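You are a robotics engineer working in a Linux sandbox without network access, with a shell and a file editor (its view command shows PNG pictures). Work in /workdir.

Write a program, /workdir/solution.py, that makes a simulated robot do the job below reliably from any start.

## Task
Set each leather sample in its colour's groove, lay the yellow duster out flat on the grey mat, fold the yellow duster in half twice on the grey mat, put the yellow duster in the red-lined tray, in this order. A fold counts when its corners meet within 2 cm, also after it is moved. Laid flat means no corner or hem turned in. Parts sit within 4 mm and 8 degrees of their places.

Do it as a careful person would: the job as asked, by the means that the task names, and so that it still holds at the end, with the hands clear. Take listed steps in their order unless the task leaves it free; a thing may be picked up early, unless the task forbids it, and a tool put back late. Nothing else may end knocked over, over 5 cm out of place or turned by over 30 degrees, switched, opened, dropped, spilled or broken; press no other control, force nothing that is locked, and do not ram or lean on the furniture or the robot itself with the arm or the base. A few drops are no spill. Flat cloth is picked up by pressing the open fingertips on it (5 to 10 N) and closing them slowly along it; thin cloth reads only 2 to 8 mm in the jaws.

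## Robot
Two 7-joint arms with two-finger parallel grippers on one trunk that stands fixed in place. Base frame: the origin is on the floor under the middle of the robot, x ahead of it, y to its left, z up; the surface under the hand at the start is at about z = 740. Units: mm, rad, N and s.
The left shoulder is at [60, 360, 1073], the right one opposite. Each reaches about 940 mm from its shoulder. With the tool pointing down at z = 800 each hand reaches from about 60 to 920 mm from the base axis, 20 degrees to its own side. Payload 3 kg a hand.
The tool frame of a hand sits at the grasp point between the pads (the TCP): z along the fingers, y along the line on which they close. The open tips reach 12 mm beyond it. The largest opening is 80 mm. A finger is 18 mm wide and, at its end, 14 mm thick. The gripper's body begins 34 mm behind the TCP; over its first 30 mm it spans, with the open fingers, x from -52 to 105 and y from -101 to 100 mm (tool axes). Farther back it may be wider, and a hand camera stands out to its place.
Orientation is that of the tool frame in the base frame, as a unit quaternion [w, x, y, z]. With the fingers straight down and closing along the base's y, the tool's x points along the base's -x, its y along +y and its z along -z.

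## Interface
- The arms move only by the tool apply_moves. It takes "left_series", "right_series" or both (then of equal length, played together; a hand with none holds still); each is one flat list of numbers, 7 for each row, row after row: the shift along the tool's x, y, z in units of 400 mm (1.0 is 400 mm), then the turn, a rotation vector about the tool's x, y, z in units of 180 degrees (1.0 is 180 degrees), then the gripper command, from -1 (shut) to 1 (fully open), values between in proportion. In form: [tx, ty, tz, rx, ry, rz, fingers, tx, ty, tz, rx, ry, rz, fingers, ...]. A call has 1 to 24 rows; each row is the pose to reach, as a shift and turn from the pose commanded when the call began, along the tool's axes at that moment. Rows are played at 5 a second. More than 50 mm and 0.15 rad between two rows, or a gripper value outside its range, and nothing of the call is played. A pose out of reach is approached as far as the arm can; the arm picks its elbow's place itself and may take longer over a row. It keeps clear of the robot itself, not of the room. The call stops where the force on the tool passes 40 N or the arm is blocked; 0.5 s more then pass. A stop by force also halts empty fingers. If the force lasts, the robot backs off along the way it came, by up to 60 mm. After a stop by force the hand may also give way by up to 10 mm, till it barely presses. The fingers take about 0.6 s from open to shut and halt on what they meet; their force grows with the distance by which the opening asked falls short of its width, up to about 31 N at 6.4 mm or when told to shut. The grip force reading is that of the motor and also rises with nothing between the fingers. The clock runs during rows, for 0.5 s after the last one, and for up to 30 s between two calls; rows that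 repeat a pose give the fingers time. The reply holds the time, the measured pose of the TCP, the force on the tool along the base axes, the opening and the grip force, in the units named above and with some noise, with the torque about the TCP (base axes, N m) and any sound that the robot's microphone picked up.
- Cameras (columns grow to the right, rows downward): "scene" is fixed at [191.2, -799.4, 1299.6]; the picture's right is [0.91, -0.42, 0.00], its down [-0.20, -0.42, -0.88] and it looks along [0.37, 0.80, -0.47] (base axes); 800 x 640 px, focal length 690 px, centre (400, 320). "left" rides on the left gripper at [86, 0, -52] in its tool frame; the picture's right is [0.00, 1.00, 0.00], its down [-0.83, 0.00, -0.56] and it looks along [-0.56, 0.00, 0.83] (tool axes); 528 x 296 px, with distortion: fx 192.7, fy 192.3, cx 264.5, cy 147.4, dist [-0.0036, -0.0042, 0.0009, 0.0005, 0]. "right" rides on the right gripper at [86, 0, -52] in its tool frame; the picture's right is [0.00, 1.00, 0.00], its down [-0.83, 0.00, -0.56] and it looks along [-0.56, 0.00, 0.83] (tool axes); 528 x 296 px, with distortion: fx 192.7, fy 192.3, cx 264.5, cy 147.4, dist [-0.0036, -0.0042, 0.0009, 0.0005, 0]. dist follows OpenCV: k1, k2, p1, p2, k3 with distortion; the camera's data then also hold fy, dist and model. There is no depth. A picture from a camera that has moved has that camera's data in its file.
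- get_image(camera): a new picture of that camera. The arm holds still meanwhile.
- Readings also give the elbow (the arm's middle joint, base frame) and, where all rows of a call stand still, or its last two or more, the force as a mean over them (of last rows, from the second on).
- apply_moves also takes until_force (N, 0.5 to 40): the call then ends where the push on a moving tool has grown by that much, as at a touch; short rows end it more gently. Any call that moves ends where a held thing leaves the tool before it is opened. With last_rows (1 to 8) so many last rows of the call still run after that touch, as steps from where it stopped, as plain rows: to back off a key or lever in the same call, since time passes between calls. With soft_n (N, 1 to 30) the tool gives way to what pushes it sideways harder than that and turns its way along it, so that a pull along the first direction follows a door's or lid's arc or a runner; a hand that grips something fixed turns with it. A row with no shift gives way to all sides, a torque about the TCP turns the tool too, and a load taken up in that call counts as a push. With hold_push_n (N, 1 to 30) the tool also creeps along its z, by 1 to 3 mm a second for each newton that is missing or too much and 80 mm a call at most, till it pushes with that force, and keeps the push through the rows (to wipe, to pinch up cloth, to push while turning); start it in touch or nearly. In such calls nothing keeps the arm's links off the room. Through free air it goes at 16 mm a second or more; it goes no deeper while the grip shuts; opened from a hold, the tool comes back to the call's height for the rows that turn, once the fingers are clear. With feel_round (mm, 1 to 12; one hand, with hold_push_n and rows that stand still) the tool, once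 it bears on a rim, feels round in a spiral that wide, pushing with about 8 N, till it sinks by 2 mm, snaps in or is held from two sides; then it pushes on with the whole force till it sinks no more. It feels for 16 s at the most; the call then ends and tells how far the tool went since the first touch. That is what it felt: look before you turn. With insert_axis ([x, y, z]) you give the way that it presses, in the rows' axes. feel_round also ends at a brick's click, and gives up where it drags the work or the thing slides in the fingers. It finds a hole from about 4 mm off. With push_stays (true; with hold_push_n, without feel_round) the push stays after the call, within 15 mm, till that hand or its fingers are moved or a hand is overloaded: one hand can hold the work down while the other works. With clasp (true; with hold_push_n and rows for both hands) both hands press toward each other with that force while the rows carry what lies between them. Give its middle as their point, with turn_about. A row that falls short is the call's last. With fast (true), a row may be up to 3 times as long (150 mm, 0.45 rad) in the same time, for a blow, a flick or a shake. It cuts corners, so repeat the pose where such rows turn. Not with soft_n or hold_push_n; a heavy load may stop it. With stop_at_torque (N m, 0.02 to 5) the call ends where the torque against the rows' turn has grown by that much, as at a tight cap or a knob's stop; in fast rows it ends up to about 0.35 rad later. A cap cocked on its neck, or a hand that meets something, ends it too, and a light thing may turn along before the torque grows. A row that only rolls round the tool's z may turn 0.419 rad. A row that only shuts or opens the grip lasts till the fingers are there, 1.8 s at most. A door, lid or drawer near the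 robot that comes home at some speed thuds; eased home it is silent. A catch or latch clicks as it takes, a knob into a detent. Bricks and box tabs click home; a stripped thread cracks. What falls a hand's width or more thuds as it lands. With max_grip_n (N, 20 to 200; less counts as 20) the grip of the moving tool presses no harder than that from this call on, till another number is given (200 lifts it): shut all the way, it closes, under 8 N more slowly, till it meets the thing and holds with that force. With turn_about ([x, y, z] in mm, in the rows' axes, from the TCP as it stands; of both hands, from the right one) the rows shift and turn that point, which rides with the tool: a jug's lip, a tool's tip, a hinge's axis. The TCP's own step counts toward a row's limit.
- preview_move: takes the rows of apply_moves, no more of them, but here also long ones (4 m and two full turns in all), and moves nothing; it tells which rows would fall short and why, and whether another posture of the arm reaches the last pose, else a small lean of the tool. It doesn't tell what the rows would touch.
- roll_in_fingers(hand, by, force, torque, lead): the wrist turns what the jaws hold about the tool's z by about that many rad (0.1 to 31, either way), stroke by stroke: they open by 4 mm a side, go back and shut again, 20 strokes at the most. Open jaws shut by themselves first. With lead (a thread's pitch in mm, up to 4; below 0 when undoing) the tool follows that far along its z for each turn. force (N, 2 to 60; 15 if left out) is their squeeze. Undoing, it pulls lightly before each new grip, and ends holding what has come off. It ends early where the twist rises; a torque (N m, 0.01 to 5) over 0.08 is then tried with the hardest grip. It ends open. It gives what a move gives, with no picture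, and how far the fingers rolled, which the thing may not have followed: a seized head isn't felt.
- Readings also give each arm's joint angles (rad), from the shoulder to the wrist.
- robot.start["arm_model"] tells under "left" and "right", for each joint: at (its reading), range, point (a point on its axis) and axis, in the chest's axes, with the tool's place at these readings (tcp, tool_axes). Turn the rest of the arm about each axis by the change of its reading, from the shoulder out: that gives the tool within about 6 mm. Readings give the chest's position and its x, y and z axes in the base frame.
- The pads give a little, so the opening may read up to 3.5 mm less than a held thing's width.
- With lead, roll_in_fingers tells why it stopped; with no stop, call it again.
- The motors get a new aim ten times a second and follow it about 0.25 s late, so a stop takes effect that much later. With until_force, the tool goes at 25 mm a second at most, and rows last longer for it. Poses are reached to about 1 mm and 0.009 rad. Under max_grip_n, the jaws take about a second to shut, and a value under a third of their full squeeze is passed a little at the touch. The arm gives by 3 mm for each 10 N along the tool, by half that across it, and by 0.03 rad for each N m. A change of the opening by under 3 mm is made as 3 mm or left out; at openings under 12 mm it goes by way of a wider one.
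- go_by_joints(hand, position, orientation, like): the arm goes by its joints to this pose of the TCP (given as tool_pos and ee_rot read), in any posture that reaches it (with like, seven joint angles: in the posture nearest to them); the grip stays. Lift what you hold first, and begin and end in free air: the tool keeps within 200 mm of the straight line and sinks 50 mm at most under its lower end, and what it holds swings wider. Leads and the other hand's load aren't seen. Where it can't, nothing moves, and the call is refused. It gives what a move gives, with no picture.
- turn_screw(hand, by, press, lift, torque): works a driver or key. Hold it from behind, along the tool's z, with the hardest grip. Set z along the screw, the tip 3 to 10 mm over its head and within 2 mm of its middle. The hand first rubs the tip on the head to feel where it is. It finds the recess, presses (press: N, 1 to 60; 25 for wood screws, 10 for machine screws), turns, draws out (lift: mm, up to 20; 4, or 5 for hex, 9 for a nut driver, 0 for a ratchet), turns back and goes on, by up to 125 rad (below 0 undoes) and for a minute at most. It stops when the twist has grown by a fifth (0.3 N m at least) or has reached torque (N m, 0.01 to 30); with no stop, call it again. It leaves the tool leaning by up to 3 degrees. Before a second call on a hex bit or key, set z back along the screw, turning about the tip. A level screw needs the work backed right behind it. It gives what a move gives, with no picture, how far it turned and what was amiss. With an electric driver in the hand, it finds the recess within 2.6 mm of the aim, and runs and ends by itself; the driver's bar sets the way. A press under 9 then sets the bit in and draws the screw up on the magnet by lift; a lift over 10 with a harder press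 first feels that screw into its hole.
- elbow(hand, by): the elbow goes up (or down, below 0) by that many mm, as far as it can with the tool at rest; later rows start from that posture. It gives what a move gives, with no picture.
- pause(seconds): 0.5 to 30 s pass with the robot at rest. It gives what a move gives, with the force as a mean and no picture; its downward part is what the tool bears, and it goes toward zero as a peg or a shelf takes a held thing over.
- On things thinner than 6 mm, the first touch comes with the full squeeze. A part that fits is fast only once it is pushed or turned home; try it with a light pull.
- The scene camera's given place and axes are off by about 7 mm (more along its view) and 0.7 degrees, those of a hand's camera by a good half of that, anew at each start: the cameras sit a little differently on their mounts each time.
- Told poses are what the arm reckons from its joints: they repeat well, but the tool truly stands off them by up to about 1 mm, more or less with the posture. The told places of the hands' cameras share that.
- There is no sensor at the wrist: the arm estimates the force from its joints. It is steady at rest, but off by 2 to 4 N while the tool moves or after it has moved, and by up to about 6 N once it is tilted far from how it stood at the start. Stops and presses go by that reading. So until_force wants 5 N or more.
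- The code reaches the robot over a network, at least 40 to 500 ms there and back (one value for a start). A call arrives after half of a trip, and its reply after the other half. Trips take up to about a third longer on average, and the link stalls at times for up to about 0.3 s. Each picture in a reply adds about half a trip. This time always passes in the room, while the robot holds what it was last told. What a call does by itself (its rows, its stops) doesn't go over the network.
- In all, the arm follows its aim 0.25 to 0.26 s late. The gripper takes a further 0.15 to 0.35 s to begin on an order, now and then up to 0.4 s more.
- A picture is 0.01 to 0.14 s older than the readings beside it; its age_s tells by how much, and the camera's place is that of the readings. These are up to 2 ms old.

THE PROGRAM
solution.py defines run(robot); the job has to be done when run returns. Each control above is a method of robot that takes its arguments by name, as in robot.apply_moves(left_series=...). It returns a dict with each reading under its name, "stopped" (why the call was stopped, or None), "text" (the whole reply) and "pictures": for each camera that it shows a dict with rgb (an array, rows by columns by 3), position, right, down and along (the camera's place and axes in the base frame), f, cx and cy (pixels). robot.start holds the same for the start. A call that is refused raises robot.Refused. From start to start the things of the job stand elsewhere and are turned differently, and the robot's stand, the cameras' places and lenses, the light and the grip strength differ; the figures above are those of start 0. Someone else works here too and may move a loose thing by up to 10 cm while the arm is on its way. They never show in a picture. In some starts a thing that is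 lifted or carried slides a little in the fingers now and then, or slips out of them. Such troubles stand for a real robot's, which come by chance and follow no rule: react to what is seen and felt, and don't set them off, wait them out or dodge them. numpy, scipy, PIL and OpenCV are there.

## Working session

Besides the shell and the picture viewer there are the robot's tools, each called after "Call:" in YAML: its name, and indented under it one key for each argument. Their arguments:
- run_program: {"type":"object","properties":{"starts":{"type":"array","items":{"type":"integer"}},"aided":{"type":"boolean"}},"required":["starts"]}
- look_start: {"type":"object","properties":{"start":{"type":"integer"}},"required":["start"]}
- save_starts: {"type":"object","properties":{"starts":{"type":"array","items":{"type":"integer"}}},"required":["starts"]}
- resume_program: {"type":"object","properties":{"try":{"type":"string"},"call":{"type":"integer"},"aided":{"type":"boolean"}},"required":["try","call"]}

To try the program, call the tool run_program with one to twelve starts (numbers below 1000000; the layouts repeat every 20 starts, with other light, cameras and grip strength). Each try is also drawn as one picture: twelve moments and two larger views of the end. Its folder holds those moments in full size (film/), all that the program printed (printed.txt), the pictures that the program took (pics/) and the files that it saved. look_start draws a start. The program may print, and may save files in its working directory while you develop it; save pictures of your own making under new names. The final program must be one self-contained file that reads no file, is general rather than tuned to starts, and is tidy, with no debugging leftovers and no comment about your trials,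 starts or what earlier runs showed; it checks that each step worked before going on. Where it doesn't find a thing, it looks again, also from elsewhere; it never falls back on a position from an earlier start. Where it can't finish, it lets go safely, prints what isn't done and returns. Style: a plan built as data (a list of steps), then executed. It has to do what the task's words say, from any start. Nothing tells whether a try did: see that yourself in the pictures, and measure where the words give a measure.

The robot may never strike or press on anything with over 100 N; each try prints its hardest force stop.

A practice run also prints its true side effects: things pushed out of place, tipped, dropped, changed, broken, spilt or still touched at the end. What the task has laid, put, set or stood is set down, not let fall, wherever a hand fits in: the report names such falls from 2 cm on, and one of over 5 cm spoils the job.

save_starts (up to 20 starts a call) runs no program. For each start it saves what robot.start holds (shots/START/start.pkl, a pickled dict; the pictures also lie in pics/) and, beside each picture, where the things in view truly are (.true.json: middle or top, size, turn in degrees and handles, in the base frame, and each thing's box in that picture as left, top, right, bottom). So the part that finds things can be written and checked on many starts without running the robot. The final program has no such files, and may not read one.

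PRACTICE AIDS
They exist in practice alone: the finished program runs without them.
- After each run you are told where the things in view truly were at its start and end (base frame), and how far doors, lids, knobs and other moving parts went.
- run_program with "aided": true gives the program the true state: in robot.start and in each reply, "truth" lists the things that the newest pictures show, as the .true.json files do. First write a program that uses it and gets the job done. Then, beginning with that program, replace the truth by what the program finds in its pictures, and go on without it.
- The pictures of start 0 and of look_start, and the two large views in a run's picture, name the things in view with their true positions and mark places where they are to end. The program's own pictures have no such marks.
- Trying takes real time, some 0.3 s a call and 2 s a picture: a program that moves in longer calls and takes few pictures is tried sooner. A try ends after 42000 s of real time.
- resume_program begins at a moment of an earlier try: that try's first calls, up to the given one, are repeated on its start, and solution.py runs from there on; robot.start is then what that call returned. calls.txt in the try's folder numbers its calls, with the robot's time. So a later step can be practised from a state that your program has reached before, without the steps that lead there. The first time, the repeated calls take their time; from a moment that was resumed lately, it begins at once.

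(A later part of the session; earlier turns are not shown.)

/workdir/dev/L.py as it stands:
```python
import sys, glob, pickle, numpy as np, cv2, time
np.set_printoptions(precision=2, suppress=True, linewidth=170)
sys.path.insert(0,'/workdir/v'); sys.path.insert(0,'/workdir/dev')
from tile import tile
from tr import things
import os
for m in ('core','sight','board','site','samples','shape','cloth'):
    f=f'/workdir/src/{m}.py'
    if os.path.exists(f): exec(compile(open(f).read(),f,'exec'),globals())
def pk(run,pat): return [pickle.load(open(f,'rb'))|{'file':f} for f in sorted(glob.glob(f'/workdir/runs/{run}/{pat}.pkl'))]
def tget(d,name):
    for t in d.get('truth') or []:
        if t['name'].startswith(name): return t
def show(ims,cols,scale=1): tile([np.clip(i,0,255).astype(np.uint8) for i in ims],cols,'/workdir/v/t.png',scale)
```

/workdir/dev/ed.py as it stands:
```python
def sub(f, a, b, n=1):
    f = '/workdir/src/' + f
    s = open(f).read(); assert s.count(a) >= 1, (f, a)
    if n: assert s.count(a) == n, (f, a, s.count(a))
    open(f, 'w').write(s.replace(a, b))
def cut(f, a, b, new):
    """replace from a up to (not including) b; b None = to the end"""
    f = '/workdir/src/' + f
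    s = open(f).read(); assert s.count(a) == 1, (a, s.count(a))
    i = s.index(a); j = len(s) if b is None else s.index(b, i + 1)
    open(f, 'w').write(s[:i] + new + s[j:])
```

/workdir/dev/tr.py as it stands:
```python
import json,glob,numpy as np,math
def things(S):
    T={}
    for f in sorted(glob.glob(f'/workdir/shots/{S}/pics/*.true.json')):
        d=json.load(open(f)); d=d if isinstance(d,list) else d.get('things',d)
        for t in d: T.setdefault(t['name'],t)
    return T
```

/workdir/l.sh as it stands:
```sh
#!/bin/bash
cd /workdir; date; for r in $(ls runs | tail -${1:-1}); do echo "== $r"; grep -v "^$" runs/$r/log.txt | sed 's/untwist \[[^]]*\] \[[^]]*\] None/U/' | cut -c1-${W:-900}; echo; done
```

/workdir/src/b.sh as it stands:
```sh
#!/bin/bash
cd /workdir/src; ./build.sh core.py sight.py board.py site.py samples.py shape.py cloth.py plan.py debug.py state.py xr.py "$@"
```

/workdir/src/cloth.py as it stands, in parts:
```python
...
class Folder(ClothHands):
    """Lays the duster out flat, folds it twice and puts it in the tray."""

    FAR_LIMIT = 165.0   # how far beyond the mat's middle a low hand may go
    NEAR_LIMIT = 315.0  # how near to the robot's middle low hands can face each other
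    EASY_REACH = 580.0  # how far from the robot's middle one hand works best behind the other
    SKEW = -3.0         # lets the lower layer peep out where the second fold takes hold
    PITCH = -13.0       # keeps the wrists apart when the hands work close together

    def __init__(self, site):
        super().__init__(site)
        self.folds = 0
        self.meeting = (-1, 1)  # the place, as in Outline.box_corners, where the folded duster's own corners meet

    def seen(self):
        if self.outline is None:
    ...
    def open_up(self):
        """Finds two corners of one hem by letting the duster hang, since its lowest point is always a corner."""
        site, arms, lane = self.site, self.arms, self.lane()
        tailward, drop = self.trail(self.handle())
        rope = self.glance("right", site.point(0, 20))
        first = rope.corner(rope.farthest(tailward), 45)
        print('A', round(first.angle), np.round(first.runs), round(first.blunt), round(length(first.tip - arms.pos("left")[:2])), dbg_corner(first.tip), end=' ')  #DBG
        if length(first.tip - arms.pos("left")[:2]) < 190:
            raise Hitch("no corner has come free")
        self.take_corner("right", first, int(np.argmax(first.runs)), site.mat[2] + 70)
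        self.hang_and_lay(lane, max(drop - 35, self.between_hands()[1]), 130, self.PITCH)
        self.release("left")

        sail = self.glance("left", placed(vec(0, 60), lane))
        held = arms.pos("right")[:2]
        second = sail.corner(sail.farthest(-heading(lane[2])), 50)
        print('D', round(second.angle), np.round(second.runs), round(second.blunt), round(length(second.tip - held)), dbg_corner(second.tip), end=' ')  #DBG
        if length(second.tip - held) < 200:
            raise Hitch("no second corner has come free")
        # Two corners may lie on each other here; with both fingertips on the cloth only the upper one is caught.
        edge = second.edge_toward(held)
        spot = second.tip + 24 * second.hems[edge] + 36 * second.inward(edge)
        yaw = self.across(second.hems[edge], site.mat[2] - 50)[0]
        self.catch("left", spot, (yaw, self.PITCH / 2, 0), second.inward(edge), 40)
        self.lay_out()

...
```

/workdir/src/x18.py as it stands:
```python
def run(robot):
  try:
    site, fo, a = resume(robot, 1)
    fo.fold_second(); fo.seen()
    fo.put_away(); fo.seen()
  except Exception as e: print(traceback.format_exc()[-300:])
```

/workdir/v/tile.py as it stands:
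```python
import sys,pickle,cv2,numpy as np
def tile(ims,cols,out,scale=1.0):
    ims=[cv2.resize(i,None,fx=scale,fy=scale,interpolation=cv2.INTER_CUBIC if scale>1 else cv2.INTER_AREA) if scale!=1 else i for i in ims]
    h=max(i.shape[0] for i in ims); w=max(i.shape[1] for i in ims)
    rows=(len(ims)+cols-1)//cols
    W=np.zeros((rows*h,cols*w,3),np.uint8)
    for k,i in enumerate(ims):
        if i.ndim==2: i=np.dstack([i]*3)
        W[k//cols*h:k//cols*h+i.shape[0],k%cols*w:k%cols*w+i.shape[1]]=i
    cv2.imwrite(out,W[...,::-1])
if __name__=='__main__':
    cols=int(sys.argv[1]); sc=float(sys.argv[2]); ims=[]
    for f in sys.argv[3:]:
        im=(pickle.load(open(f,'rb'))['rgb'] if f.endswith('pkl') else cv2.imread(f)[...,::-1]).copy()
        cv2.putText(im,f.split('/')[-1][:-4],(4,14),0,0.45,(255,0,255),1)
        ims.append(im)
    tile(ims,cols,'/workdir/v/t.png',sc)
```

Call:
resume_program:
  try: "099_start16"
  call: 178
  aided: true

```text
start 16: the program ran to its end; ended at 393 s after 7 calls; force stops 0; side effects: none; picture: runs/101_start16/film.png
truly, at the start (base frame, mm): grooved sample board middle [436.0, -349.0, 746.0], turned -99.0 degrees; tan leather sample middle [782.0, -367.0, 745.0], turned -7.0 degrees; black leather sample middle [678.0, -360.0, 745.0], turned -97.0 degrees; red leather sample middle [718.0, -431.0, 745.0], turned -154.0 degrees; teal leather sample middle [615.0, -268.0, 745.0], turned 87.0 degrees; brown studded leather sample middle [595.0, -431.0, 745.0], turned -63.0 degrees; silver glitter leather sample middle [573.0, -329.0, 745.0], turned -112.0 degrees; pink glitter leather sample middle [768.0, -253.0, 745.0], turned -67.0 degrees; yellow duster middle [737.0, 269.0, 755.0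], its own corners [[837.0, 312.0, 741.0], [833.0, 228.0, 741.0], [636.0, 282.0, 742.0], [750.0, 336.0, 748.0]], 26% lying open; grey mat top [567.0, -40.0, 742.0], turned 90.0 degrees; cloth tray top [476.0, 278.0, 744.0], turned -97.0 degrees; red-lined tray middle [476.0, 278.0, 752.0], turned -97.0 degrees
truly, at the end (base frame, mm): grooved sample board middle [436.0, -349.0, 746.0], turned -99.0 degrees; tan leather sample middle [782.0, -367.0, 745.0], turned -7.0 degrees; black leather sample middle [678.0, -360.0, 745.0], turned -97.0 degrees; red leather sample middle [718.0, -431.0, 745.0], turned -154.0 degrees; teal leather sample middle [615.0, -268.0, 745.0], turned 87.0 degrees; brown studded leather sample middle [595.0, -431.0, 745.0], turned -63.0 degrees; silver glitter leather sample middle [573.0, -329.0, 745.0], turned -112.0 degrees; pink glitter leather sample middle [768.0, -253.0, 745.0], turned -67.0 degrees; yellow duster middle [519.0, -32.0, 744.0], its own corners [[454.0, -184.0, 744.0], [452.0, -177.0, 743.0], [452.0, 121.0, 743.0], [451.0, 111.0, 751.0]], 51% lying open; grey mat top [567.0, -40.0, 742.0], turned 90.0 degrees; cloth tray top [476.0, 278.0, 744.0], turned -97.0 degrees; folded teal t-shirt middle [523.0, -602.0, 771.0], turned -89.0 degrees; folded teal t-shirt middle [526.0, -598.0, 750.0], turned -91.0 degrees; red-lined tray middle [476.0, 278.0, 752.0], turned -97.0 degrees; sample leaflet middle [929.0, -250.0, 873.0], turned -91.0 degrees; pink tin middle [507.0, -805.0, 755.0], turned -90.0 degrees
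```

```bash
cd /workdir && W=1500 ./l.sh
```

```text
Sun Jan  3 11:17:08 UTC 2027
== 101_start16
[2 0.49 150x303 r0 d6 f2,4,2,2 T2 -1,-10,8 T1 2,-7,1] sps[side] = edge, turn = corners[x, -1].tip - (19 * x + 1) * ahead, (yaw - sign * 90 * (x + 1), self.CLOSE_PITCH, 0)
                                                                                                       ^^^^^^^^^^^^^^^^
AttributeError: 'Folder' object has no attribute 'CLOSE_PITCH'
```

```bash
cd /workdir/src && PYTHONPATH=../dev python3 - <<'EOF'
from ed import *
sub('cloth.py', '''    PITCH = -13.0 ''', '''    PITCH = -16.0 ''')
sub('cloth.py', '130, self.PITCH)', '130, -13)')
sub('cloth.py', '(yaw, self.PITCH / 2, 0)', '(yaw, -6.5, 0)')
sub('cloth.py', 'self.CLOSE_PITCH', 'self.PITCH', 2)
EOF
./b.sh x18.py; python3 -m pyflakes ../solution.py 2>&1 | head
```

```text
built
python3.13: No module named pyflakes
```

Call:
resume_program:
  try: "099_start16"
  call: 178
  aided: true

```text
start 16: the program ran to its end; ended at 526 s after 79 calls; force stops 0; side effects: none; picture: runs/102_start16/film.png
truly, at the start (base frame, mm): grooved sample board middle [436.0, -349.0, 746.0], turned -99.0 degrees; tan leather sample middle [782.0, -367.0, 745.0], turned -7.0 degrees; black leather sample middle [678.0, -360.0, 745.0], turned -97.0 degrees; red leather sample middle [718.0, -431.0, 745.0], turned -154.0 degrees; teal leather sample middle [615.0, -268.0, 745.0], turned 87.0 degrees; brown studded leather sample middle [595.0, -431.0, 745.0], turned -63.0 degrees; silver glitter leather sample middle [573.0, -329.0, 745.0], turned -112.0 degrees; pink glitter leather sample middle [768.0, -253.0, 745.0], turned -67.0 degrees; yellow duster middle [737.0, 269.0, 755.0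], its own corners [[837.0, 312.0, 741.0], [833.0, 228.0, 741.0], [636.0, 282.0, 742.0], [750.0, 336.0, 748.0]], 26% lying open; grey mat top [567.0, -40.0, 742.0], turned 90.0 degrees; cloth tray top [476.0, 278.0, 744.0], turned -97.0 degrees; red-lined tray middle [476.0, 278.0, 752.0], turned -97.0 degrees
truly, at the end (base frame, mm): grooved sample board middle [436.0, -349.0, 746.0], turned -99.0 degrees; tan leather sample middle [782.0, -367.0, 745.0], turned -7.0 degrees; black leather sample middle [678.0, -360.0, 745.0], turned -97.0 degrees; red leather sample middle [718.0, -431.0, 745.0], turned -154.0 degrees; teal leather sample middle [615.0, -268.0, 745.0], turned 87.0 degrees; brown studded leather sample middle [595.0, -431.0, 745.0], turned -63.0 degrees; silver glitter leather sample middle [573.0, -329.0, 745.0], turned -112.0 degrees; pink glitter leather sample middle [768.0, -253.0, 745.0], turned -67.0 degrees; yellow duster middle [481.0, 274.0, 750.0], its own corners [[407.0, 341.0, 745.0], [471.0, 349.0, 746.0], [398.0, 339.0, 748.0], [468.0, 329.0, 750.0]], 27% lying open; grey mat top [567.0, -40.0, 742.0], turned 90.0 degrees; cloth tray top [476.0, 278.0, 744.0], turned -97.0 degrees; red-lined tray middle [476.0, 278.0, 752.0], turned -97.0 degrees; folded teal t-shirt middle [523.0, -602.0, 771.0], turned -89.0 degrees; folded teal t-shirt middle [526.0, -598.0, 750.0], turned -91.0 degrees; pink tin middle [507.0, -805.0, 755.0], turned -90.0 degrees; blue-lined tray middle [732.0, -605.0, 750.0], turned -90.0 degrees
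```

```bash
cd /workdir && W=1500 ./l.sh
```

```text
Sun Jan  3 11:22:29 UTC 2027
== 102_start16
[2 0.49 149x303 r0 d6 f2,4,2,2 T2 -1,-10,8 T1 2,-7,1] z3.5 z3.0 w2.4 w3.2 (open T2 -2,-11,6 T1 2,1,15 B1 -1,-35,20 max 40) [4 0.25 152x157 r85 d6 f8,0,1,6 T2 -3,-10,1 T1 -3,8,6 B1 -3,-22,16 max 32] [7 0.25 151x157 r88 d6 f7,1,0,7 T2 -3,-10,2 T1 -4,9,6 B1 -3,-22,16 max 33] [10 0.25 151x157 r73 d5 f7,2,1,7 T2 -3,-10,2 T1 -4,9,6 B1 -3,-22,16 max 33] z4.3 z3.6 w3.6 w2.6 (up T2 -10,18,16 T1 -9,26,5 B1 -10,32,40 max 52) (hang T2 21,6,12 T1 26,2,0 B1 36,5,33 max 49) U [15 0.25 161x153 r0 d10 f5,2,3,6 T2 70,-10,2 T1 9,2,-3 B1 73,10,-2 max 74] 
```

```bash
cd /workdir/dev && cat hv.py; ls ../runs/102_start16/*.pkl | xargs -n1 basename | tr '\n' ' '; cat > sv.py <<'EOF'
# usage: sv.py COLS RUN:n,n ... -> middle crops of hand pictures
from L import *
a=[]
for arg in sys.argv[2:]:
    run,ns=arg.split(':')
    for n in ns.split(','):
        for d in pk(run,'%03d_*'%int(n) if n.isdigit() else '*_'+n):
            im=np.asarray(d['rgb'])[0:250,104:424].copy(); cv2.putText(im,run[9:]+':'+d['file'].split('/')[-1][:-4],(2,12),0,0.42,(255,60,255),1); a.append(im)
show(a,int(sys.argv[1]))
EOF
python3 sv.py 4 102_start16:4,5,6,11,12,13,14,15
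```

```text
# usage: hv.py cols RUN:n,n -> raw hand pictures
from L import *
ims=[]
for a in sys.argv[2:]:
    run,ns=a.split(':')
    for n in ns.split(','):
        d=pk(run,'%03d_*'%int(n))[0]; im=np.asarray(d['rgb']).copy(); cv2.putText(im,d['file'].split('/')[-1][:-4],(4,14),0,0.5,(255,60,255),1); ims.append(im)
show(ims,int(sys.argv[1]))
000_l_resume.pkl 001_l_fold_second.pkl 002_l_fold_second.pkl 003_l_open.pkl 004_l_tidy.pkl 005_l_close.pkl 006_l_oblique.pkl 007_l_run.pkl 008_l_find_tray.pkl 009_l_find_tray.pkl 010_l_put_away.pkl 011_l_up.pkl 012_l_hang.pkl 013_l_close.pkl 014_l_oblique.pkl 015_l_run.pkl 
```

View /workdir/v/t.png

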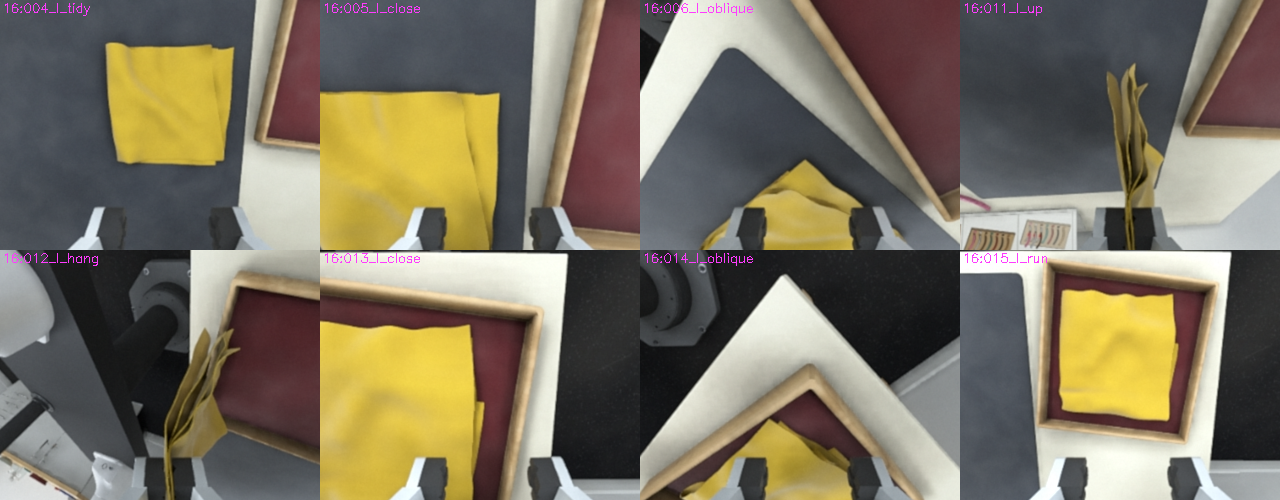

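```bash
cd /workdir/src && sed -n '/def fold_second/,/def put_away/p' cloth_v1.bak; cat x7.py x8.py x11.py x19.py | cut -c1-220
```

```text
    def fold_second(self):
        """Lifts the strip by the middles of its long edges, turns it and lays it down doubled."""
        site, outline, lane = self.site, self.handle(), self.lane()
        corners = outline.box_corners()
        hem, crease = (outline.nearest((corners[way, 1].tip + corners[way, -1].tip) / 2) for way in (-1, 1))
        across = unit(crease - hem)
        hem, crease = (spot - 3 * leftward(across) for spot in (hem, crease))
        turn = (bearing(across) + 180, self.PITCH, 0)
        self.arms.move({"left": [To(at(hem - 40 * across, site.table + 110), (bearing(across), 0, 0), 44)],
                        "right": [To(at(crease - 250 * leftward(across), site.table + 160), turn, 44)]})
        self.take_lower_hem(hem, across)
        self.arms.look("left", 'hem'); dbg_cloth(self)  #DBG
        self.catch("right", crease - 7 * across, turn, -across, hover=40)
        span = self.between_hands()[1] - 2
        self.raise_and_carry(lane, -130, 165, span, self.PITCH)
        self.lay_folded(lane, span, (-130, 164, 0), (10, 41, 0), (75, 24, 0))
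        self.spot, self.folds = placed(vec(10, 0), lane), 2

    def lay_folded(self, frame, span, *way):
        """Draws the hanging duster down along the way of (x, z, lean), and lets go of it with a short stroke onward."""
        self.both(*(self.pair(frame, x, z, span, None, self.PITCH, lean) for x, z, lean in way), step=14)
        x, z, lean = way[-1]
        self.both(*(self.pair(frame, x + shift, z + rise, span, grip, self.PITCH, lean)
                    for shift, rise, grip in ((0, 0, 15), (2, 0, 38), (12, 1, 38), (14, 50, 38))), step=10)
        self.both(self.pair(frame, x + 40, z + 120, span + 160), step=40)

    def take_packet(self, opening):
        """Takes the folded duster by both ends of its last crease. Returns the crease's frame and the hands' span."""
        arms = self.arms
        ends, along, outward = self.handle().hems()["far"]
        crease = np.r_[(ends["left"].tip + ends["right"].tip) / 2, bearing(outward)]
        span = length(ends["left"].tip - ends["right"].tip) - 30
        # The outer fingers, a little lower than the inner ones, push the crease up into the jaws.
        grasps = self.pair(crease, 8 - opening / 2, 70, span, opening, self.PITCH, 3)
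        arms.move({side: [pose._replace(pos=pose.pos + at(90 * sign * along, 60)), pose]
                   for (side, sign), pose in zip(HANDS, grasps.values())})
        starts = {side: self.press(side, pose.pos + TIP * attitude(pose.turn)[:, 2], pose.turn, opening) - (0, 0, 1)
                  for side, pose in grasps.items()}
        scoop = [(0.47 * (opening - width), 0, width) for width in np.linspace(opening, 10, 10)[1:]]
        scoop += [(0.47 * opening, rise, 0) for rise in (2, 4, 5, 6, 7)]
        # The crease is then stood up, and the jaws slide down it to hold the inner layers too.
        back = 0.47 * opening + 10
        slide = [(back, 14, 0), (back, 19, 0), (back, 20, 20), (back, 19, 20), (back, 18, 20), (back, 11, 20), (back, 5, 20)]
        slide += [(back, rise, 0) for rise in (4, 5, 6, 7, 8, 9)]
        for stroke in (scoop, slide):
            arms.move({side: [To(starts[side] + at(-shift * outward, rise), grip=width) for shift, rise, width in stroke]
                       for side in SIDES})
            print('regrasp', arms.width("left"), arms.width("right"), end=' ')  #DBG
            self.arms.look("left", 'regrasp'); self.arms.look("right", 'regrasp'); dbg_cloth(self)  #DBG
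        if not all(map(self.holds, SIDES)):
            raise Hitch("the fingers did not catch the folded duster")
        return crease, span

    def put_away(self):
def zs(): return [round(c[2]) for c in T('yellow')['own_corners']]
def run(robot):
  try:
    site, fo = quick(robot); a = site.arms; fo.spot = site.point(0, 20)
    o = fo.handle(); print(zs()); a.look('left')
    for signs, c in o.box_corners().items():
        side = 'left' if signs[1] > 0 else 'right'; out = -unit(c.hems[0] + c.hems[1])
        print(signs, dbg_corner(c.tip), end=' ')
        if dbg_corner(c.tip)[1] == '2': continue
        turn = fo.across(out, -signs[1] * 60); lv = site.contact[side]
        a.move({s: site.aside(s) for s in SIDES if s != side})
        site.travel(side, To(at(c.tip - 55 * out, lv + 10), turn, 0), 70)
        a.go(side, To(at(c.tip - 45 * out, lv + 4)), To(at(c.tip - 8 * out, lv + 3.5)), step=6)
        z = a.touch(side, c.tip - 8 * out, turn, lv - 3, lv + 8); a.wait(1); 
        a.go(side, To(z + at(5 * out, 4)), To(z + at(16 * out, 5)), To(z + at(16 * out, 60)), step=10); a.look(side); print(round(z[2] - lv, 1), zs())
    o = fo.handle(); a.wait(5); a.look('left'); print(zs())
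  except Exception as e: print(traceback.format_exc()[-400:])
  print(site.arms.reading['time_s'], round(_time.time() - _T0))
def run(robot):
  try:
    site, fo, a = resume(robot, 1); self = fo
    outline, lane = self.handle(), self.lane()
    corners = outline.box_corners()
    hem, crease = (outline.nearest((corners[way, 1].tip + corners[way, -1].tip) / 2) for way in (-1, 1))
    across = unit(crease - hem); hem, crease = hem - 3 * leftward(across), crease - 3 * leftward(across)
    turns = {"left": (bearing(across), self.PITCH, 0), "right": (bearing(across) + 180, self.PITCH, 0)}
    up = (bearing(across), 0, 0)
    a.move({"left": [To(at(hem - 40 * across, site.table + 110), up, 44)],
            "right": [To(at(crease - 250 * leftward(across), site.table + 160), turns["right"], 44)]})
    p = self.press('left', hem + 14 * across, up, 44)
    q = p + at(17 * across, -1)
    a.go('left', To(p - (0, 0, 1)), To(q), To(q + (0, 0, 7)), step=4)
    a.go('left', To(at(hem - 12 * across, q[2] + 7)), To(at(hem - 12 * across, p[2] + 0.3)), To(at(hem + 2 * across, p[2] + 0.3)), step=5); snap(fo, 'back')
    print('z', p[2] - 754.3, a.pos('left')[2] - 754.3)
    start = a.touch('left', hem + 2 * across, up, p[2] - 6, p[2] + 5) - (0, 0, 1); print('z', start[2] + 1 - 754.3)
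    widths = list(np.linspace(44, 10, 9)[1:]) + [10, 10, 0, 0, 0, 0]; rises = [0] * (len(widths) - 4) + [3, 6, 8, 9]; rub = 0.6 * attitude(up)[:, 0]
    a.go('left', *(To(start + rub * (-1) ** i + (0, 0, rise), up, width) for i, (width, rise) in enumerate(zip(widths, rises))))
    print('w', a.width('left')); snap(fo, 'pinch'); assert fo.holds('left') and gaps()[1] < 17
    a.go('left', To(a.pos('left') + (0, 0, 6), turns['left']), step=10)
    self.catch("right", crease - 7 * across, turns["right"], -across, 44, hover=40); snap(fo, 'both', 'right')
    span = self.between_hands()[1] - 2; print('span', span)
    self.raise_and_carry(lane, -130, 165, span, self.PITCH); snap(fo, 'hang', sc=True); rel()
    self.lay_folded(lane, span, (-130, 164), (10, 41), (75, 24))
    self.spot, self.folds = placed(vec(10, 0), lane), 2
    fo.seen(); rel()
  except Exception as e: print(traceback.format_exc()[-400:])
  print(robot.pause(seconds=0.5)['time_s'], round(_time.time() - _T0))
def strip(fo):
    o = fo.handle(); c = o.box_corners()
    hem, crease = (o.nearest((c[w, 1].tip + c[w, -1].tip) / 2) for w in (-1, 1))
    return hem, crease, unit(crease - hem)
def cs(): print('   ', np.array(T('yellow')['own_corners']).astype(int).tolist())
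def run(robot):
  try:
    site, fo, a = resume(robot, 1)
    hem, crease, across = strip(fo); lane = fo.lane(); W = length(crease - hem)
    (near, sign), (far, _) = HANDS if crease[1] < 25 else HANDS[::-1]
    ahead = sign * leftward(across); yaw = bearing(across)
    hem, crease = hem - 2.5 * ahead, crease - 2.5 * ahead
    turn = (yaw + sign * 180, -13, 0); t = (yaw, -13, 0)
    a.move({near: [To(at(hem - 60 * across, site.table + 110), t, 40)], far: [To(at(crease - 250 * ahead, site.table + 160), turn, 44)]})
    g = fo.press(near, hem + 8 * across, t, 40); print('z', g[2] - site.contact[near])
    a.go(near, To(g + (0, 0, 4))); g = a.pos(near)
    fo.catch(far, crease - 8 * across, turn, 0 * across, hover=40); p = a.pos(far)
    snap(fo, 'pinched', near); cs()
    a.move({far: [To(p + (0, 0, 25)), To(p + at(30 * across, 25))], near: [To(g + at(5 * across, 0)), To(g + at(35 * across, 0))]}, step=6); p = a.pos(far); g = a.pos(near)
    snap(fo, 'before', near, True); cs()
    a.go(near, To(g - (0, 0, 1), grip=25), To(g, grip=12), To(g + (0, 0, 1), grip=0), To(g + (0, 0, 2)))
    print('w', a.width(near), a.width(far)); snap(fo, 'shut', near, True); cs()
    span = fo.between_hands()[1] - 2
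    for sd in SIDES: print(a.reading[sd + '_joint angles'], a.reading[sd + '_elbow'])
    start, _ = fo.between_hands(); goal = np.r_[placed(vec(-130, 0), lane), lane[2]]; best = None
    for pitch in (-13, -16, -19, -22, -25, -28):
        ps = [fo.pair(start, 0, 70, span, pitch=pitch)] + [fo.pair(b, 0, 165, span, pitch=pitch) for b in np.linspace(start, goal, 7)]
        r = robot.preview_move(**{sd + '_series': a._series(sd, [np.r_[q[sd].pos, q[sd].turn, 0] for q in ps]) for sd in SIDES}); print(pitch, r['text'][:330])
        if best is None and 'short' not in r['text']: best = pitch
    fo.raise_and_carry(lane, -130, 165, span, (best or -20) - 2); snap(fo, 'hang', near, True); print(span, a.width(near), a.width(far))
    fo.lay_folded(lane, span, (-130, 164, 0), (10, 41, 0), (75, 24, 0))
    fo.spot, fo.folds = placed(vec(10, 0), lane), 2
    fo.seen(); rel()
  except Exception as e: print(traceback.format_exc()[-400:])
  print(robot.pause(seconds=0.5)['time_s'], round(_time.time() - _T0))
def cor(a, tag='p'):
    a.look('left', tag); return np.array(T('yellow')['own_corners']).astype(int)
def f(c): return str(np.asarray(c).tolist()).replace(', ', ' ')
def run(robot):
  try:
    site, fo, a = resume(robot, 1); a.move({'right': site.aside('right')})
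    X, Y = vec(1, 0), vec(0, 1)
    for k, S in enumerate((0, 0, 12, 12, 0, 0, 12, 12)):
        sgn, idx = ((-1, [3, 2]), (1, [0, 1]))[k % 2]
        c = cor(a, 'o'); out = sgn * Y; O, D = 52, 46
        tip = vec(c[idx, 0].max(), sgn * (sgn * c[idx, 1]).max())
        turn = leaning((0, 0, 0), out, 0.8)
        g = fo.press('left', tip + 16 * X + (O / 2 - D) * out, turn, O, hover=25) - (0, 0, 1)
        rows = [(s, 0, O) for s in np.arange(0, S + 1, 3)]
        rows += [((O - w) / 2 + max(S - (O - w), 0), 0, w) for w in np.linspace(O, 12, 11)[1:]]
        a.go('left', *[To(g + at(-out * s + 0.6 * X * (-1) ** i, r), grip=w) for i, (s, r, w) in enumerate(rows)])
        print('S', S, 'top-low', f(c[idx[0]] - c[idx[1]]), a.width('left'), a.reading['left_ft_force'][2], f((cor(a) - c)[idx]), end=' ')
        a.go('left', *[To(g + at(-out * O / 2 + 0.3 * X * (-1) ** i, r), grip=0) for i, r in enumerate((1, 1.5, 2, 2, 2.5, 2.5, 3, 3))]); print(a.width('left'), a.reading['left_ft_force'][2], f((cor(a) - c)[idx]), end=' 
        p = a.pos('left'); a.go('left', To(p + at(-20 * out + 10 * X, 40)), step=10); print(a.width('left'), f((cor(a) - c)[idx]))
        a.go('left', To(p + at(6 * out, 0)), To(p - (0, 0, 2)), To(p + at(7 * out, -2), grip=20), To(p + at(36 * out, -2), grip=76), To(p + at(38 * out, 3)), To(p + at(70 * out, 5)), To(p + at(70 * out, 30)), step=8)
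  except Exception as e: print(traceback.format_exc()[-200:])
```

```bash
cd /workdir/src && ls -la && wc -l *.py && cat final.sh b.sh && cat core.py
```

```text
total 356
drwxr-xr-x  2 agent agent  4096 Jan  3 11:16 .
drwxr-xr-x 10 agent agent  4096 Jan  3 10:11 ..
-rwxr-xr-x  1 agent agent   140 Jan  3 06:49 b.sh
-rw-r--r--  1 agent agent 12071 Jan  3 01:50 board.py
-rwxr-xr-x  1 agent agent   107 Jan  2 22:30 build.sh
-rw-r--r--  1 agent agent 30767 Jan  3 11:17 cloth.py
-rw-r--r--  1 agent agent 25372 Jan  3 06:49 cloth_v1.bak
-rw-r--r--  1 agent agent 28091 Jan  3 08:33 cloth_v2.bak
-rw-r--r--  1 agent agent 28091 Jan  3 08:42 cloth_v3.bak
-rw-r--r--  1 agent agent 27816 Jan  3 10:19 cloth_v4.bak
-rw-r--r--  1 agent agent 13878 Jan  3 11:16 core.py
-rw-r--r--  1 agent agent  5346 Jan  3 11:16 debug.py
-rwxr-xr-x  1 agent agent   197 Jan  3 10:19 final.sh
-rw-r--r--  1 agent agent  2587 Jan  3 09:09 plan.py
-rw-r--r--  1 agent agent 18377 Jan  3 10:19 samples.py
-rw-r--r--  1 agent agent  8999 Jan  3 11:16 shape.py
-rw-r--r--  1 agent agent  8516 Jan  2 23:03 sight.py
-rw-r--r--  1 agent agent  5179 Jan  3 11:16 site.py
-rw-r--r--  1 agent agent  4748 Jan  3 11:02 state.py
-rw-r--r--  1 agent agent  1940 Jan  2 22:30 x1.py
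-rw-r--r--  1 agent agent   577 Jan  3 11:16 x10.py
-rw-r--r--  1 agent agent  2485 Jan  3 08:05 x11.py
-rw-r--r--  1 agent agent   339 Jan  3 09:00 x12.py
-rw-r--r--  1 agent agent  1486 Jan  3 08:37 x13.py
-rw-r--r--  1 agent agent   899 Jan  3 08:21 x14.py
-rw-r--r--  1 agent agent  1515 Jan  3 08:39 x15.py
-rw-r--r--  1 agent agent  2349 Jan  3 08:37 x16.py
-rw-r--r--  1 agent agent  1486 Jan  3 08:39 x17.py
-rw-r--r--  1 agent agent   181 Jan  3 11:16 x18.py
-rw-r--r--  1 agent agent  1706 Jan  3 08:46 x19.py
-rw-r--r--  1 agent agent   513 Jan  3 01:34 x2.py
-rw-r--r--  1 agent agent   246 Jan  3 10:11 x20.py
-rw-r--r--  1 agent agent   916 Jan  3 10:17 x21.py
-rw-r--r--  1 agent agent  1927 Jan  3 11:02 x22.py
-rw-r--r--  1 agent agent   383 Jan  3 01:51 x3.py
-rw-r--r--  1 agent agent  1044 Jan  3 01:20 x4.py
-rw-r--r--  1 agent agent   739 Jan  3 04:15 x5.py
-rw-r--r--  1 agent agent  2082 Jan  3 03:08 x6.py
-rw-r--r--  1 agent agent  1160 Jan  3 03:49 x7.py
-rw-r--r--  1 agent agent  2146 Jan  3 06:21 x8.py
-rw-r--r--  1 agent agent   334 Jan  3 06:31 x9.py
-rw-r--r--  1 agent agent  1462 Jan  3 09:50 xr.py
   251 board.py
   539 cloth.py
   313 core.py
    94 debug.py
    64 plan.py
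   351 samples.py
   181 shape.py
   178 sight.py
   109 site.py
     1 state.py
    29 x1.py
    11 x10.py
    35 x11.py
     7 x12.py
    19 x13.py
    18 x14.py
    20 x15.py
    29 x16.py
    19 x17.py
     6 x18.py
    21 x19.py
    13 x2.py
     6 x20.py
    16 x21.py
    27 x22.py
    12 x3.py
    17 x4.py
    18 x5.py
    28 x6.py
    18 x7.py
    29 x8.py
     7 x9.py
    23 xr.py
  2509 total
#!/bin/bash
cd /workdir/src; cat core.py sight.py board.py site.py samples.py shape.py cloth.py plan.py | grep -v '#DBG$' > ../solution.py; python3 -m py_compile ../solution.py && echo built final
#!/bin/bash
cd /workdir/src; ./build.sh core.py sight.py board.py site.py samples.py shape.py cloth.py plan.py debug.py state.py xr.py "$@"
"""Sets the leather samples in their grooves, then spreads, folds and puts away the duster.

Lengths are in mm and angles in degrees, in the robot's base frame, unless a comment says otherwise.
"""
import math
from collections import namedtuple
from functools import partial

import cv2
import numpy as np
from scipy import ndimage, optimize
from scipy.spatial.transform import Rotation

SIDES = ("left", "right")
USUAL_TABLE = 740.0
TIP = 12.3                                  # the fingertips reach this far beyond the TCP
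CAMERA_AT = np.array([86.5, 0.0, -52.0])    # a hand camera's place in the tool frame
FINGERS_DOWN = np.diag([-1.0, 1.0, -1.0])
SHOULDERS = {"left": (60.0, 360.0, 1073.0), "right": (60.0, -360.0, 1073.0)}
WRIST_BEHIND, WRIST_ASIDE = 207.0, 88.0     # the wrist's place from the TCP, along and across the fingers
WRIST_RANGE = (226.0, 710.0)                # from the shoulder
LOWEST_YAW = {"left": -225.0, "right": -135.0}


class Hitch(Exception):
    """A move or a check has failed; the step may be attempted again."""


# ---------------------------------------------------------------- geometry

def vec(*parts):
    return np.array(parts, float)


def unit(v):
    return np.asarray(v, float) / np.linalg.norm(v)


def length(v):
    return float(np.linalg.norm(v))


def at(point, z):
    return vec(point[0], point[1], z)


def heading(angle):
    return vec(math.cos(math.radians(angle)), math.sin(math.radians(angle)))


def bearing(v):
    return math.degrees(math.atan2(v[1], v[0]))


def leftward(v):
    return vec(-v[1], v[0])


def wrap(angle, period=360.0):
    return (angle + period / 2) % period - period / 2


def placed(points, pose):
    """Points of a thing's own frame in the outer frame, given its pose (x, y, yaw)."""
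    points = np.array(points, float)
    ahead = heading(pose[2])
    points[..., :2] = points[..., :1] * ahead + points[..., 1:2] * leftward(ahead) + pose[:2]
    return points


def local(points, pose):
    """Points of the outer frame in the frame of a thing with the pose (x, y, yaw)."""
    ahead = heading(pose[2])
    return (np.asarray(points, float)[..., :2] - pose[:2]) @ np.array([ahead, leftward(ahead)]).T


def attitude(turn):
    """The tool's axes for (yaw, pitch, roll); at zero the fingers point down and the camera is on the robot's side."""
    return Rotation.from_euler("ZYX", turn, degrees=True).as_matrix() @ FINGERS_DOWN


def turn_of(axes, yaw):
    """The (yaw, pitch, roll) of the tool's axes, with the yaw nearest to the given one."""
    turn = Rotation.from_matrix(axes @ FINGERS_DOWN).as_euler("ZYX", degrees=True)
    turn[0] = yaw + wrap(turn[0] - yaw)
    return turn


def leaning(turn, direction, angle):
    """The turn of a hand that leans by the angle, with its wrist toward the level direction."""
    lean = Rotation.from_rotvec(angle * at(leftward(direction), 0), degrees=True).as_matrix()
    return turn_of(lean @ attitude(turn), turn[0])


def yaw_facing(side, direction):
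    """The yaw, within the arm's range, at which the hand's camera looks along the direction."""
    return (bearing(direction) - LOWEST_YAW[side]) % 360 + LOWEST_YAW[side]


To = namedtuple("To", "pos turn grip", defaults=(None, None, None))


def tips_to(point, turn, grip=None):
    """The hand's pose that has the fingertips at the point."""
    return To(point - TIP * attitude(turn)[:, 2], turn, grip)


def vantage(target, distance, yaw, pitch=23.0, grip=None):
    """The hand's pose that has the target in the middle of the free part of its camera's picture."""
    axes = attitude((yaw, pitch, 0.0))
    sight = axes @ vec(-math.sin(math.radians(23)), 0.0, math.cos(math.radians(23)))
    return To(target - distance * sight - axes @ CAMERA_AT, (yaw, pitch, 0.0), grip)


def overreach(side, pos, turn):
    """How far, and which way, the wrist would lie outside the shell that the arm reaches with ease."""
    along = attitude(turn)[:, 2]
    arm = pos - WRIST_BEHIND * along - SHOULDERS[side]
    arm -= WRIST_ASIDE * unit(arm - (arm @ along) * along)
    return arm - np.clip(length(arm), *WRIST_RANGE) * unit(arm)


def within_reach(side, pose):
    return length(overreach(side, pose.pos, pose.turn)) < 0.5


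# ---------------------------------------------------------------- cameras

class View:
    """A picture with its camera's geometry; mount corrects the camera's told pose, and gain its colour cast."""

    FINGER_ROW = 200

    def __init__(self, picture, mount, gain):
        self.picture, self.gain = picture, gain
        self.rgb = np.asarray(picture["rgb"])
        u, _, vt = np.linalg.svd(np.array([picture["right"], picture["down"], picture["along"]], float))
        told = u @ vt
        self.axes = Rotation.from_rotvec(mount[3:], degrees=True).as_matrix() @ told
        self.eye = np.array(picture["position"], float) + mount[:3] @ told
        self.focal = vec(picture["f"], picture.get("fy", picture["f"]))
        self.middle = vec(picture["cx"], picture["cy"])
        self.dist = np.array(picture.get("dist", np.zeros(5)), float)

    def project(self, points):
        seen = (np.asarray(points, float) - self.eye) @ self.axes.T
        depth = np.maximum(seen[..., 2], 1e-3)
        x, y = seen[..., 0] / depth, seen[..., 1] / depth
        k1, k2, p1, p2, k3 = self.dist
        r2 = np.minimum(x * x + y * y, 3.0)
        gain = 1 + r2 * (k1 + r2 * (k2 + r2 * k3))
        bent = np.stack([x * gain + 2 * p1 * x * y + p2 * (r2 + 2 * x * x),
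                         y * gain + 2 * p2 * x * y + p1 * (r2 + 2 * y * y)], -1)
        return bent * self.focal + self.middle

    def on_level(self, pixels, z):
        """Where the rays through the pixels meet the level z."""
        matrix = np.array([[self.focal[0], 0, self.middle[0]], [0, self.focal[1], self.middle[1]], [0, 0, 1]])
        flat = cv2.undistortPoints(np.asarray(pixels, float).reshape(-1, 1, 2), matrix, self.dist).reshape(-1, 2)
        rays = np.c_[flat, np.ones(len(flat))] @ self.axes
        return self.eye + rays * (z - self.eye[2]) / rays[:, 2:]

    def shows(self, pixels):
        """Which pixels lie in the picture and clear of the hand's own fingers."""
        rows, columns = self.rgb.shape[:2]
        u, v = pixels[..., 0], pixels[..., 1]
        return (u > 2) & (u < columns - 3) & (v > 2) & (v < self.FINGER_ROW)

    def colours(self, pixels):
        """The picture's colours at an array (rows, columns, 2) of pixels."""
        grid = pixels.astype(np.float32)
        return cv2.remap(self.rgb * np.float32(self.gain), grid[..., 0], grid[..., 1], cv2.INTER_LINEAR,
                         borderMode=cv2.BORDER_REPLICATE)

    def white(self):
        """The lightness of the table, on the scale of tones()."""
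        return float(np.log(np.percentile(self.rgb[:self.FINGER_ROW:2, ::2].mean(-1), 90) + 8))


# ---------------------------------------------------------------- arms

class Arms:
    """Plays waypoints on one or both arms and keeps their latest readings."""

    def __init__(self, robot):
        self.robot = robot
        self.reading = robot.start
        self.grip = {side: self.width(side) if self.width(side) > 12 else 0.0 for side in SIDES}
        self.mount = {side: np.zeros(6) for side in SIDES}
        self.gain = {side: np.ones(3) for side in SIDES}
        self.stuck = set()      # the arms that have fallen short of a pose
        self.yaw = {side: 0.0 for side in SIDES}
        for side in SIDES:
            self.yaw[side] = yaw_facing(side, heading(self.turn(side)[0]))

    def pos(self, side):
        return np.array(self.reading[side + "_tool_pos"], float)

    def axes(self, side):
        w, x, y, z = self.reading[side + "_ee_rot"]
        return Rotation.from_quat([x, y, z, w]).as_matrix()

    def tips(self, side):
        return self.pos(side) + TIP * self.axes(side)[:, 2]

    def turn(self, side):
        return turn_of(self.axes(side), self.yaw[side])

    def width(self, side):
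        return self.reading[side + "_gripper_width"]

    def look(self, side):
        return View(self.robot.get_image(camera=side)["pictures"][side], self.mount[side], self.gain[side])

    def wait(self, seconds=0.5):
        self.reading = self.robot.pause(seconds=seconds)

    def untwist(self, side, pose):
        """If the arm has wandered into an awkward posture, takes it by its joints to the pose, with the elbow up."""
        joints = self.reading[side + "_joint angles"]
        if abs(joints[2]) < 0.7 and abs(joints[4]) < 1.4 and side not in self.stuck:
            return
        pos = pose.pos - overreach(side, pose.pos, pose.turn)
        offset, mirror = (pos - SHOULDERS[side])[:2], -1 if side == "left" else 1
        upright = [mirror * math.radians(bearing(offset)), (length(offset) - 520) / 400, 0, joints[3], 0, 1.0,
                   mirror * math.radians(bearing(offset) - pose.turn[0])]
        x, y, z, w = Rotation.from_matrix(attitude(pose.turn)).as_quat().tolist()
        self.stuck.discard(side)
        try:
            self.reading = self.robot.go_by_joints(hand=side, position=pos.tolist(), orientation=[w, x, y, z], like=upright)
            self.yaw[side] = pose.turn[0]
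        except self.robot.Refused:
            print('refused', end=' ')  #DBG
            self.reading = self.robot.elbow(hand=side, by=200)
        print('untwist', joints, self.reading[side + "_joint angles"], self.reading['stopped'], end=' ')  #DBG

    @staticmethod
    def _leg(now, aims, step):
        """The rows from one waypoint to the next: kept within reach, and shorter where a hand is low over the table."""
        paths, effort = {side: np.linspace(now[side], aims[side], 31) for side in aims}, np.full(30, 1e-6)
        for side, path in paths.items():
            path[1:, :3] -= [overreach(side, state[:3], state[3:6]) for state in path[1:]]
            change = np.diff(path, axis=0)
            steps = np.where(path[1:, 2] < USUAL_TABLE + 40, min(step, 15), step)
            effort = np.max([effort, np.linalg.norm(change[:, :3], axis=1) / steps,
                             np.linalg.norm(change[:, 3:6], axis=1) / 7.5], axis=0)
        spent = np.r_[0, np.cumsum(effort)]
        marks = np.linspace(0, spent[-1], math.ceil(spent[-1]) + 1)[1:]
        return {side: np.stack([np.interp(marks, spent, column) for column in path.T], -1) for side, path in paths.items()}

    def _states(self, ways, step):
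        """Cuts the waypoints into rows of (x, y, z, yaw, pitch, roll, grip), equally many for each hand."""
        now = {side: np.r_[self.pos(side), self.turn(side), self.grip[side]] for side in ways}
        states = {side: [] for side in ways}
        for i in range(max(map(len, ways.values()))):
            aims = {side: now[side].copy() for side in ways}
            for side, way in ways.items():
                for part, value in zip((slice(0, 3), slice(3, 6), slice(6, 7)), way[min(i, len(way) - 1)]):
                    if value is not None:
                        aims[side][part] = value
            if any(length(aims[side] - now[side]) > 1e-6 for side in ways):
                for side, rows in self._leg(now, aims, step).items():
                    states[side] += list(rows)
                    now[side] = rows[-1]
        return states

    def _series(self, side, states):
        origin, axes = self.pos(side), self.axes(side)
        series = []
        for state in states:
            series += list((state[:3] - origin) @ axes / 400)
            series += list(Rotation.from_matrix(axes.T @ attitude(state[3:6])).as_rotvec() / math.pi)
            series.append(np.clip(state[6] / 40 - 1, -1, 1))
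        return [float(number) for number in series]

    def move(self, ways, step=40.0, **options):
        """Plays {side: [To, ...]}. Tells whether a touch that was asked for ended it; any other stop is a Hitch."""
        states = self._states(ways, step)
        count = max(map(len, states.values()))
        for rows in np.array_split(range(count), math.ceil(count / 22)) if count else ():
            part = {side: [states[side][row] for row in rows] for side in ways}
            series = {side + "_series": self._series(side, part[side]) for side in ways}
            try:
                self.reading = self.robot.apply_moves(**series, **options)
            except self.robot.Refused as refusal:
                raise Hitch(f"a move was refused: {refusal}") from refusal
            stopped = self.reading["stopped"]
            for side in ways:
                self.yaw[side] = part[side][-1][3]
                self.grip[side] = self.width(side) if stopped and self.width(side) > 12 else part[side][-1][6]
            if stopped and "as much as was asked" in stopped:
                return True
            if stopped:
                raise Hitch(stopped)
            short = {side for side in ways if length(self.pos(side) - part[side][-1][:3]) > 15}
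            self.stuck |= short
            if short:
                print('SHORT', [(s, part[s][-1].round(), self.pos(s).round(), self.reading[s + "_joint angles"]) for s in short], ' '.join(l for l in self.reading['text'].split(chr(10)) if not l.startswith(('left_', 'right_', 'time', 'chest', 'truth')))[:200])  #DBG
                raise Hitch("an arm can't follow the way")
        return False

    def go(self, side, *way, **options):
        return self.move({side: way}, **options)

    def touch(self, side, spot, turn, lowest, highest):
        """Lowers the TCP over the spot till the hand feels a touch below highest, or reaches lowest."""
        if length(self.pos(side)[:2] - spot[:2]) > 10:
            raise Hitch("the hand does not reach the spot")
        for _ in range(4):
            self.go(side, To(at(spot, lowest), turn), step=2.0, until_force=5)
            if self.pos(side)[2] < highest:
                break
        return self.pos(side)
```

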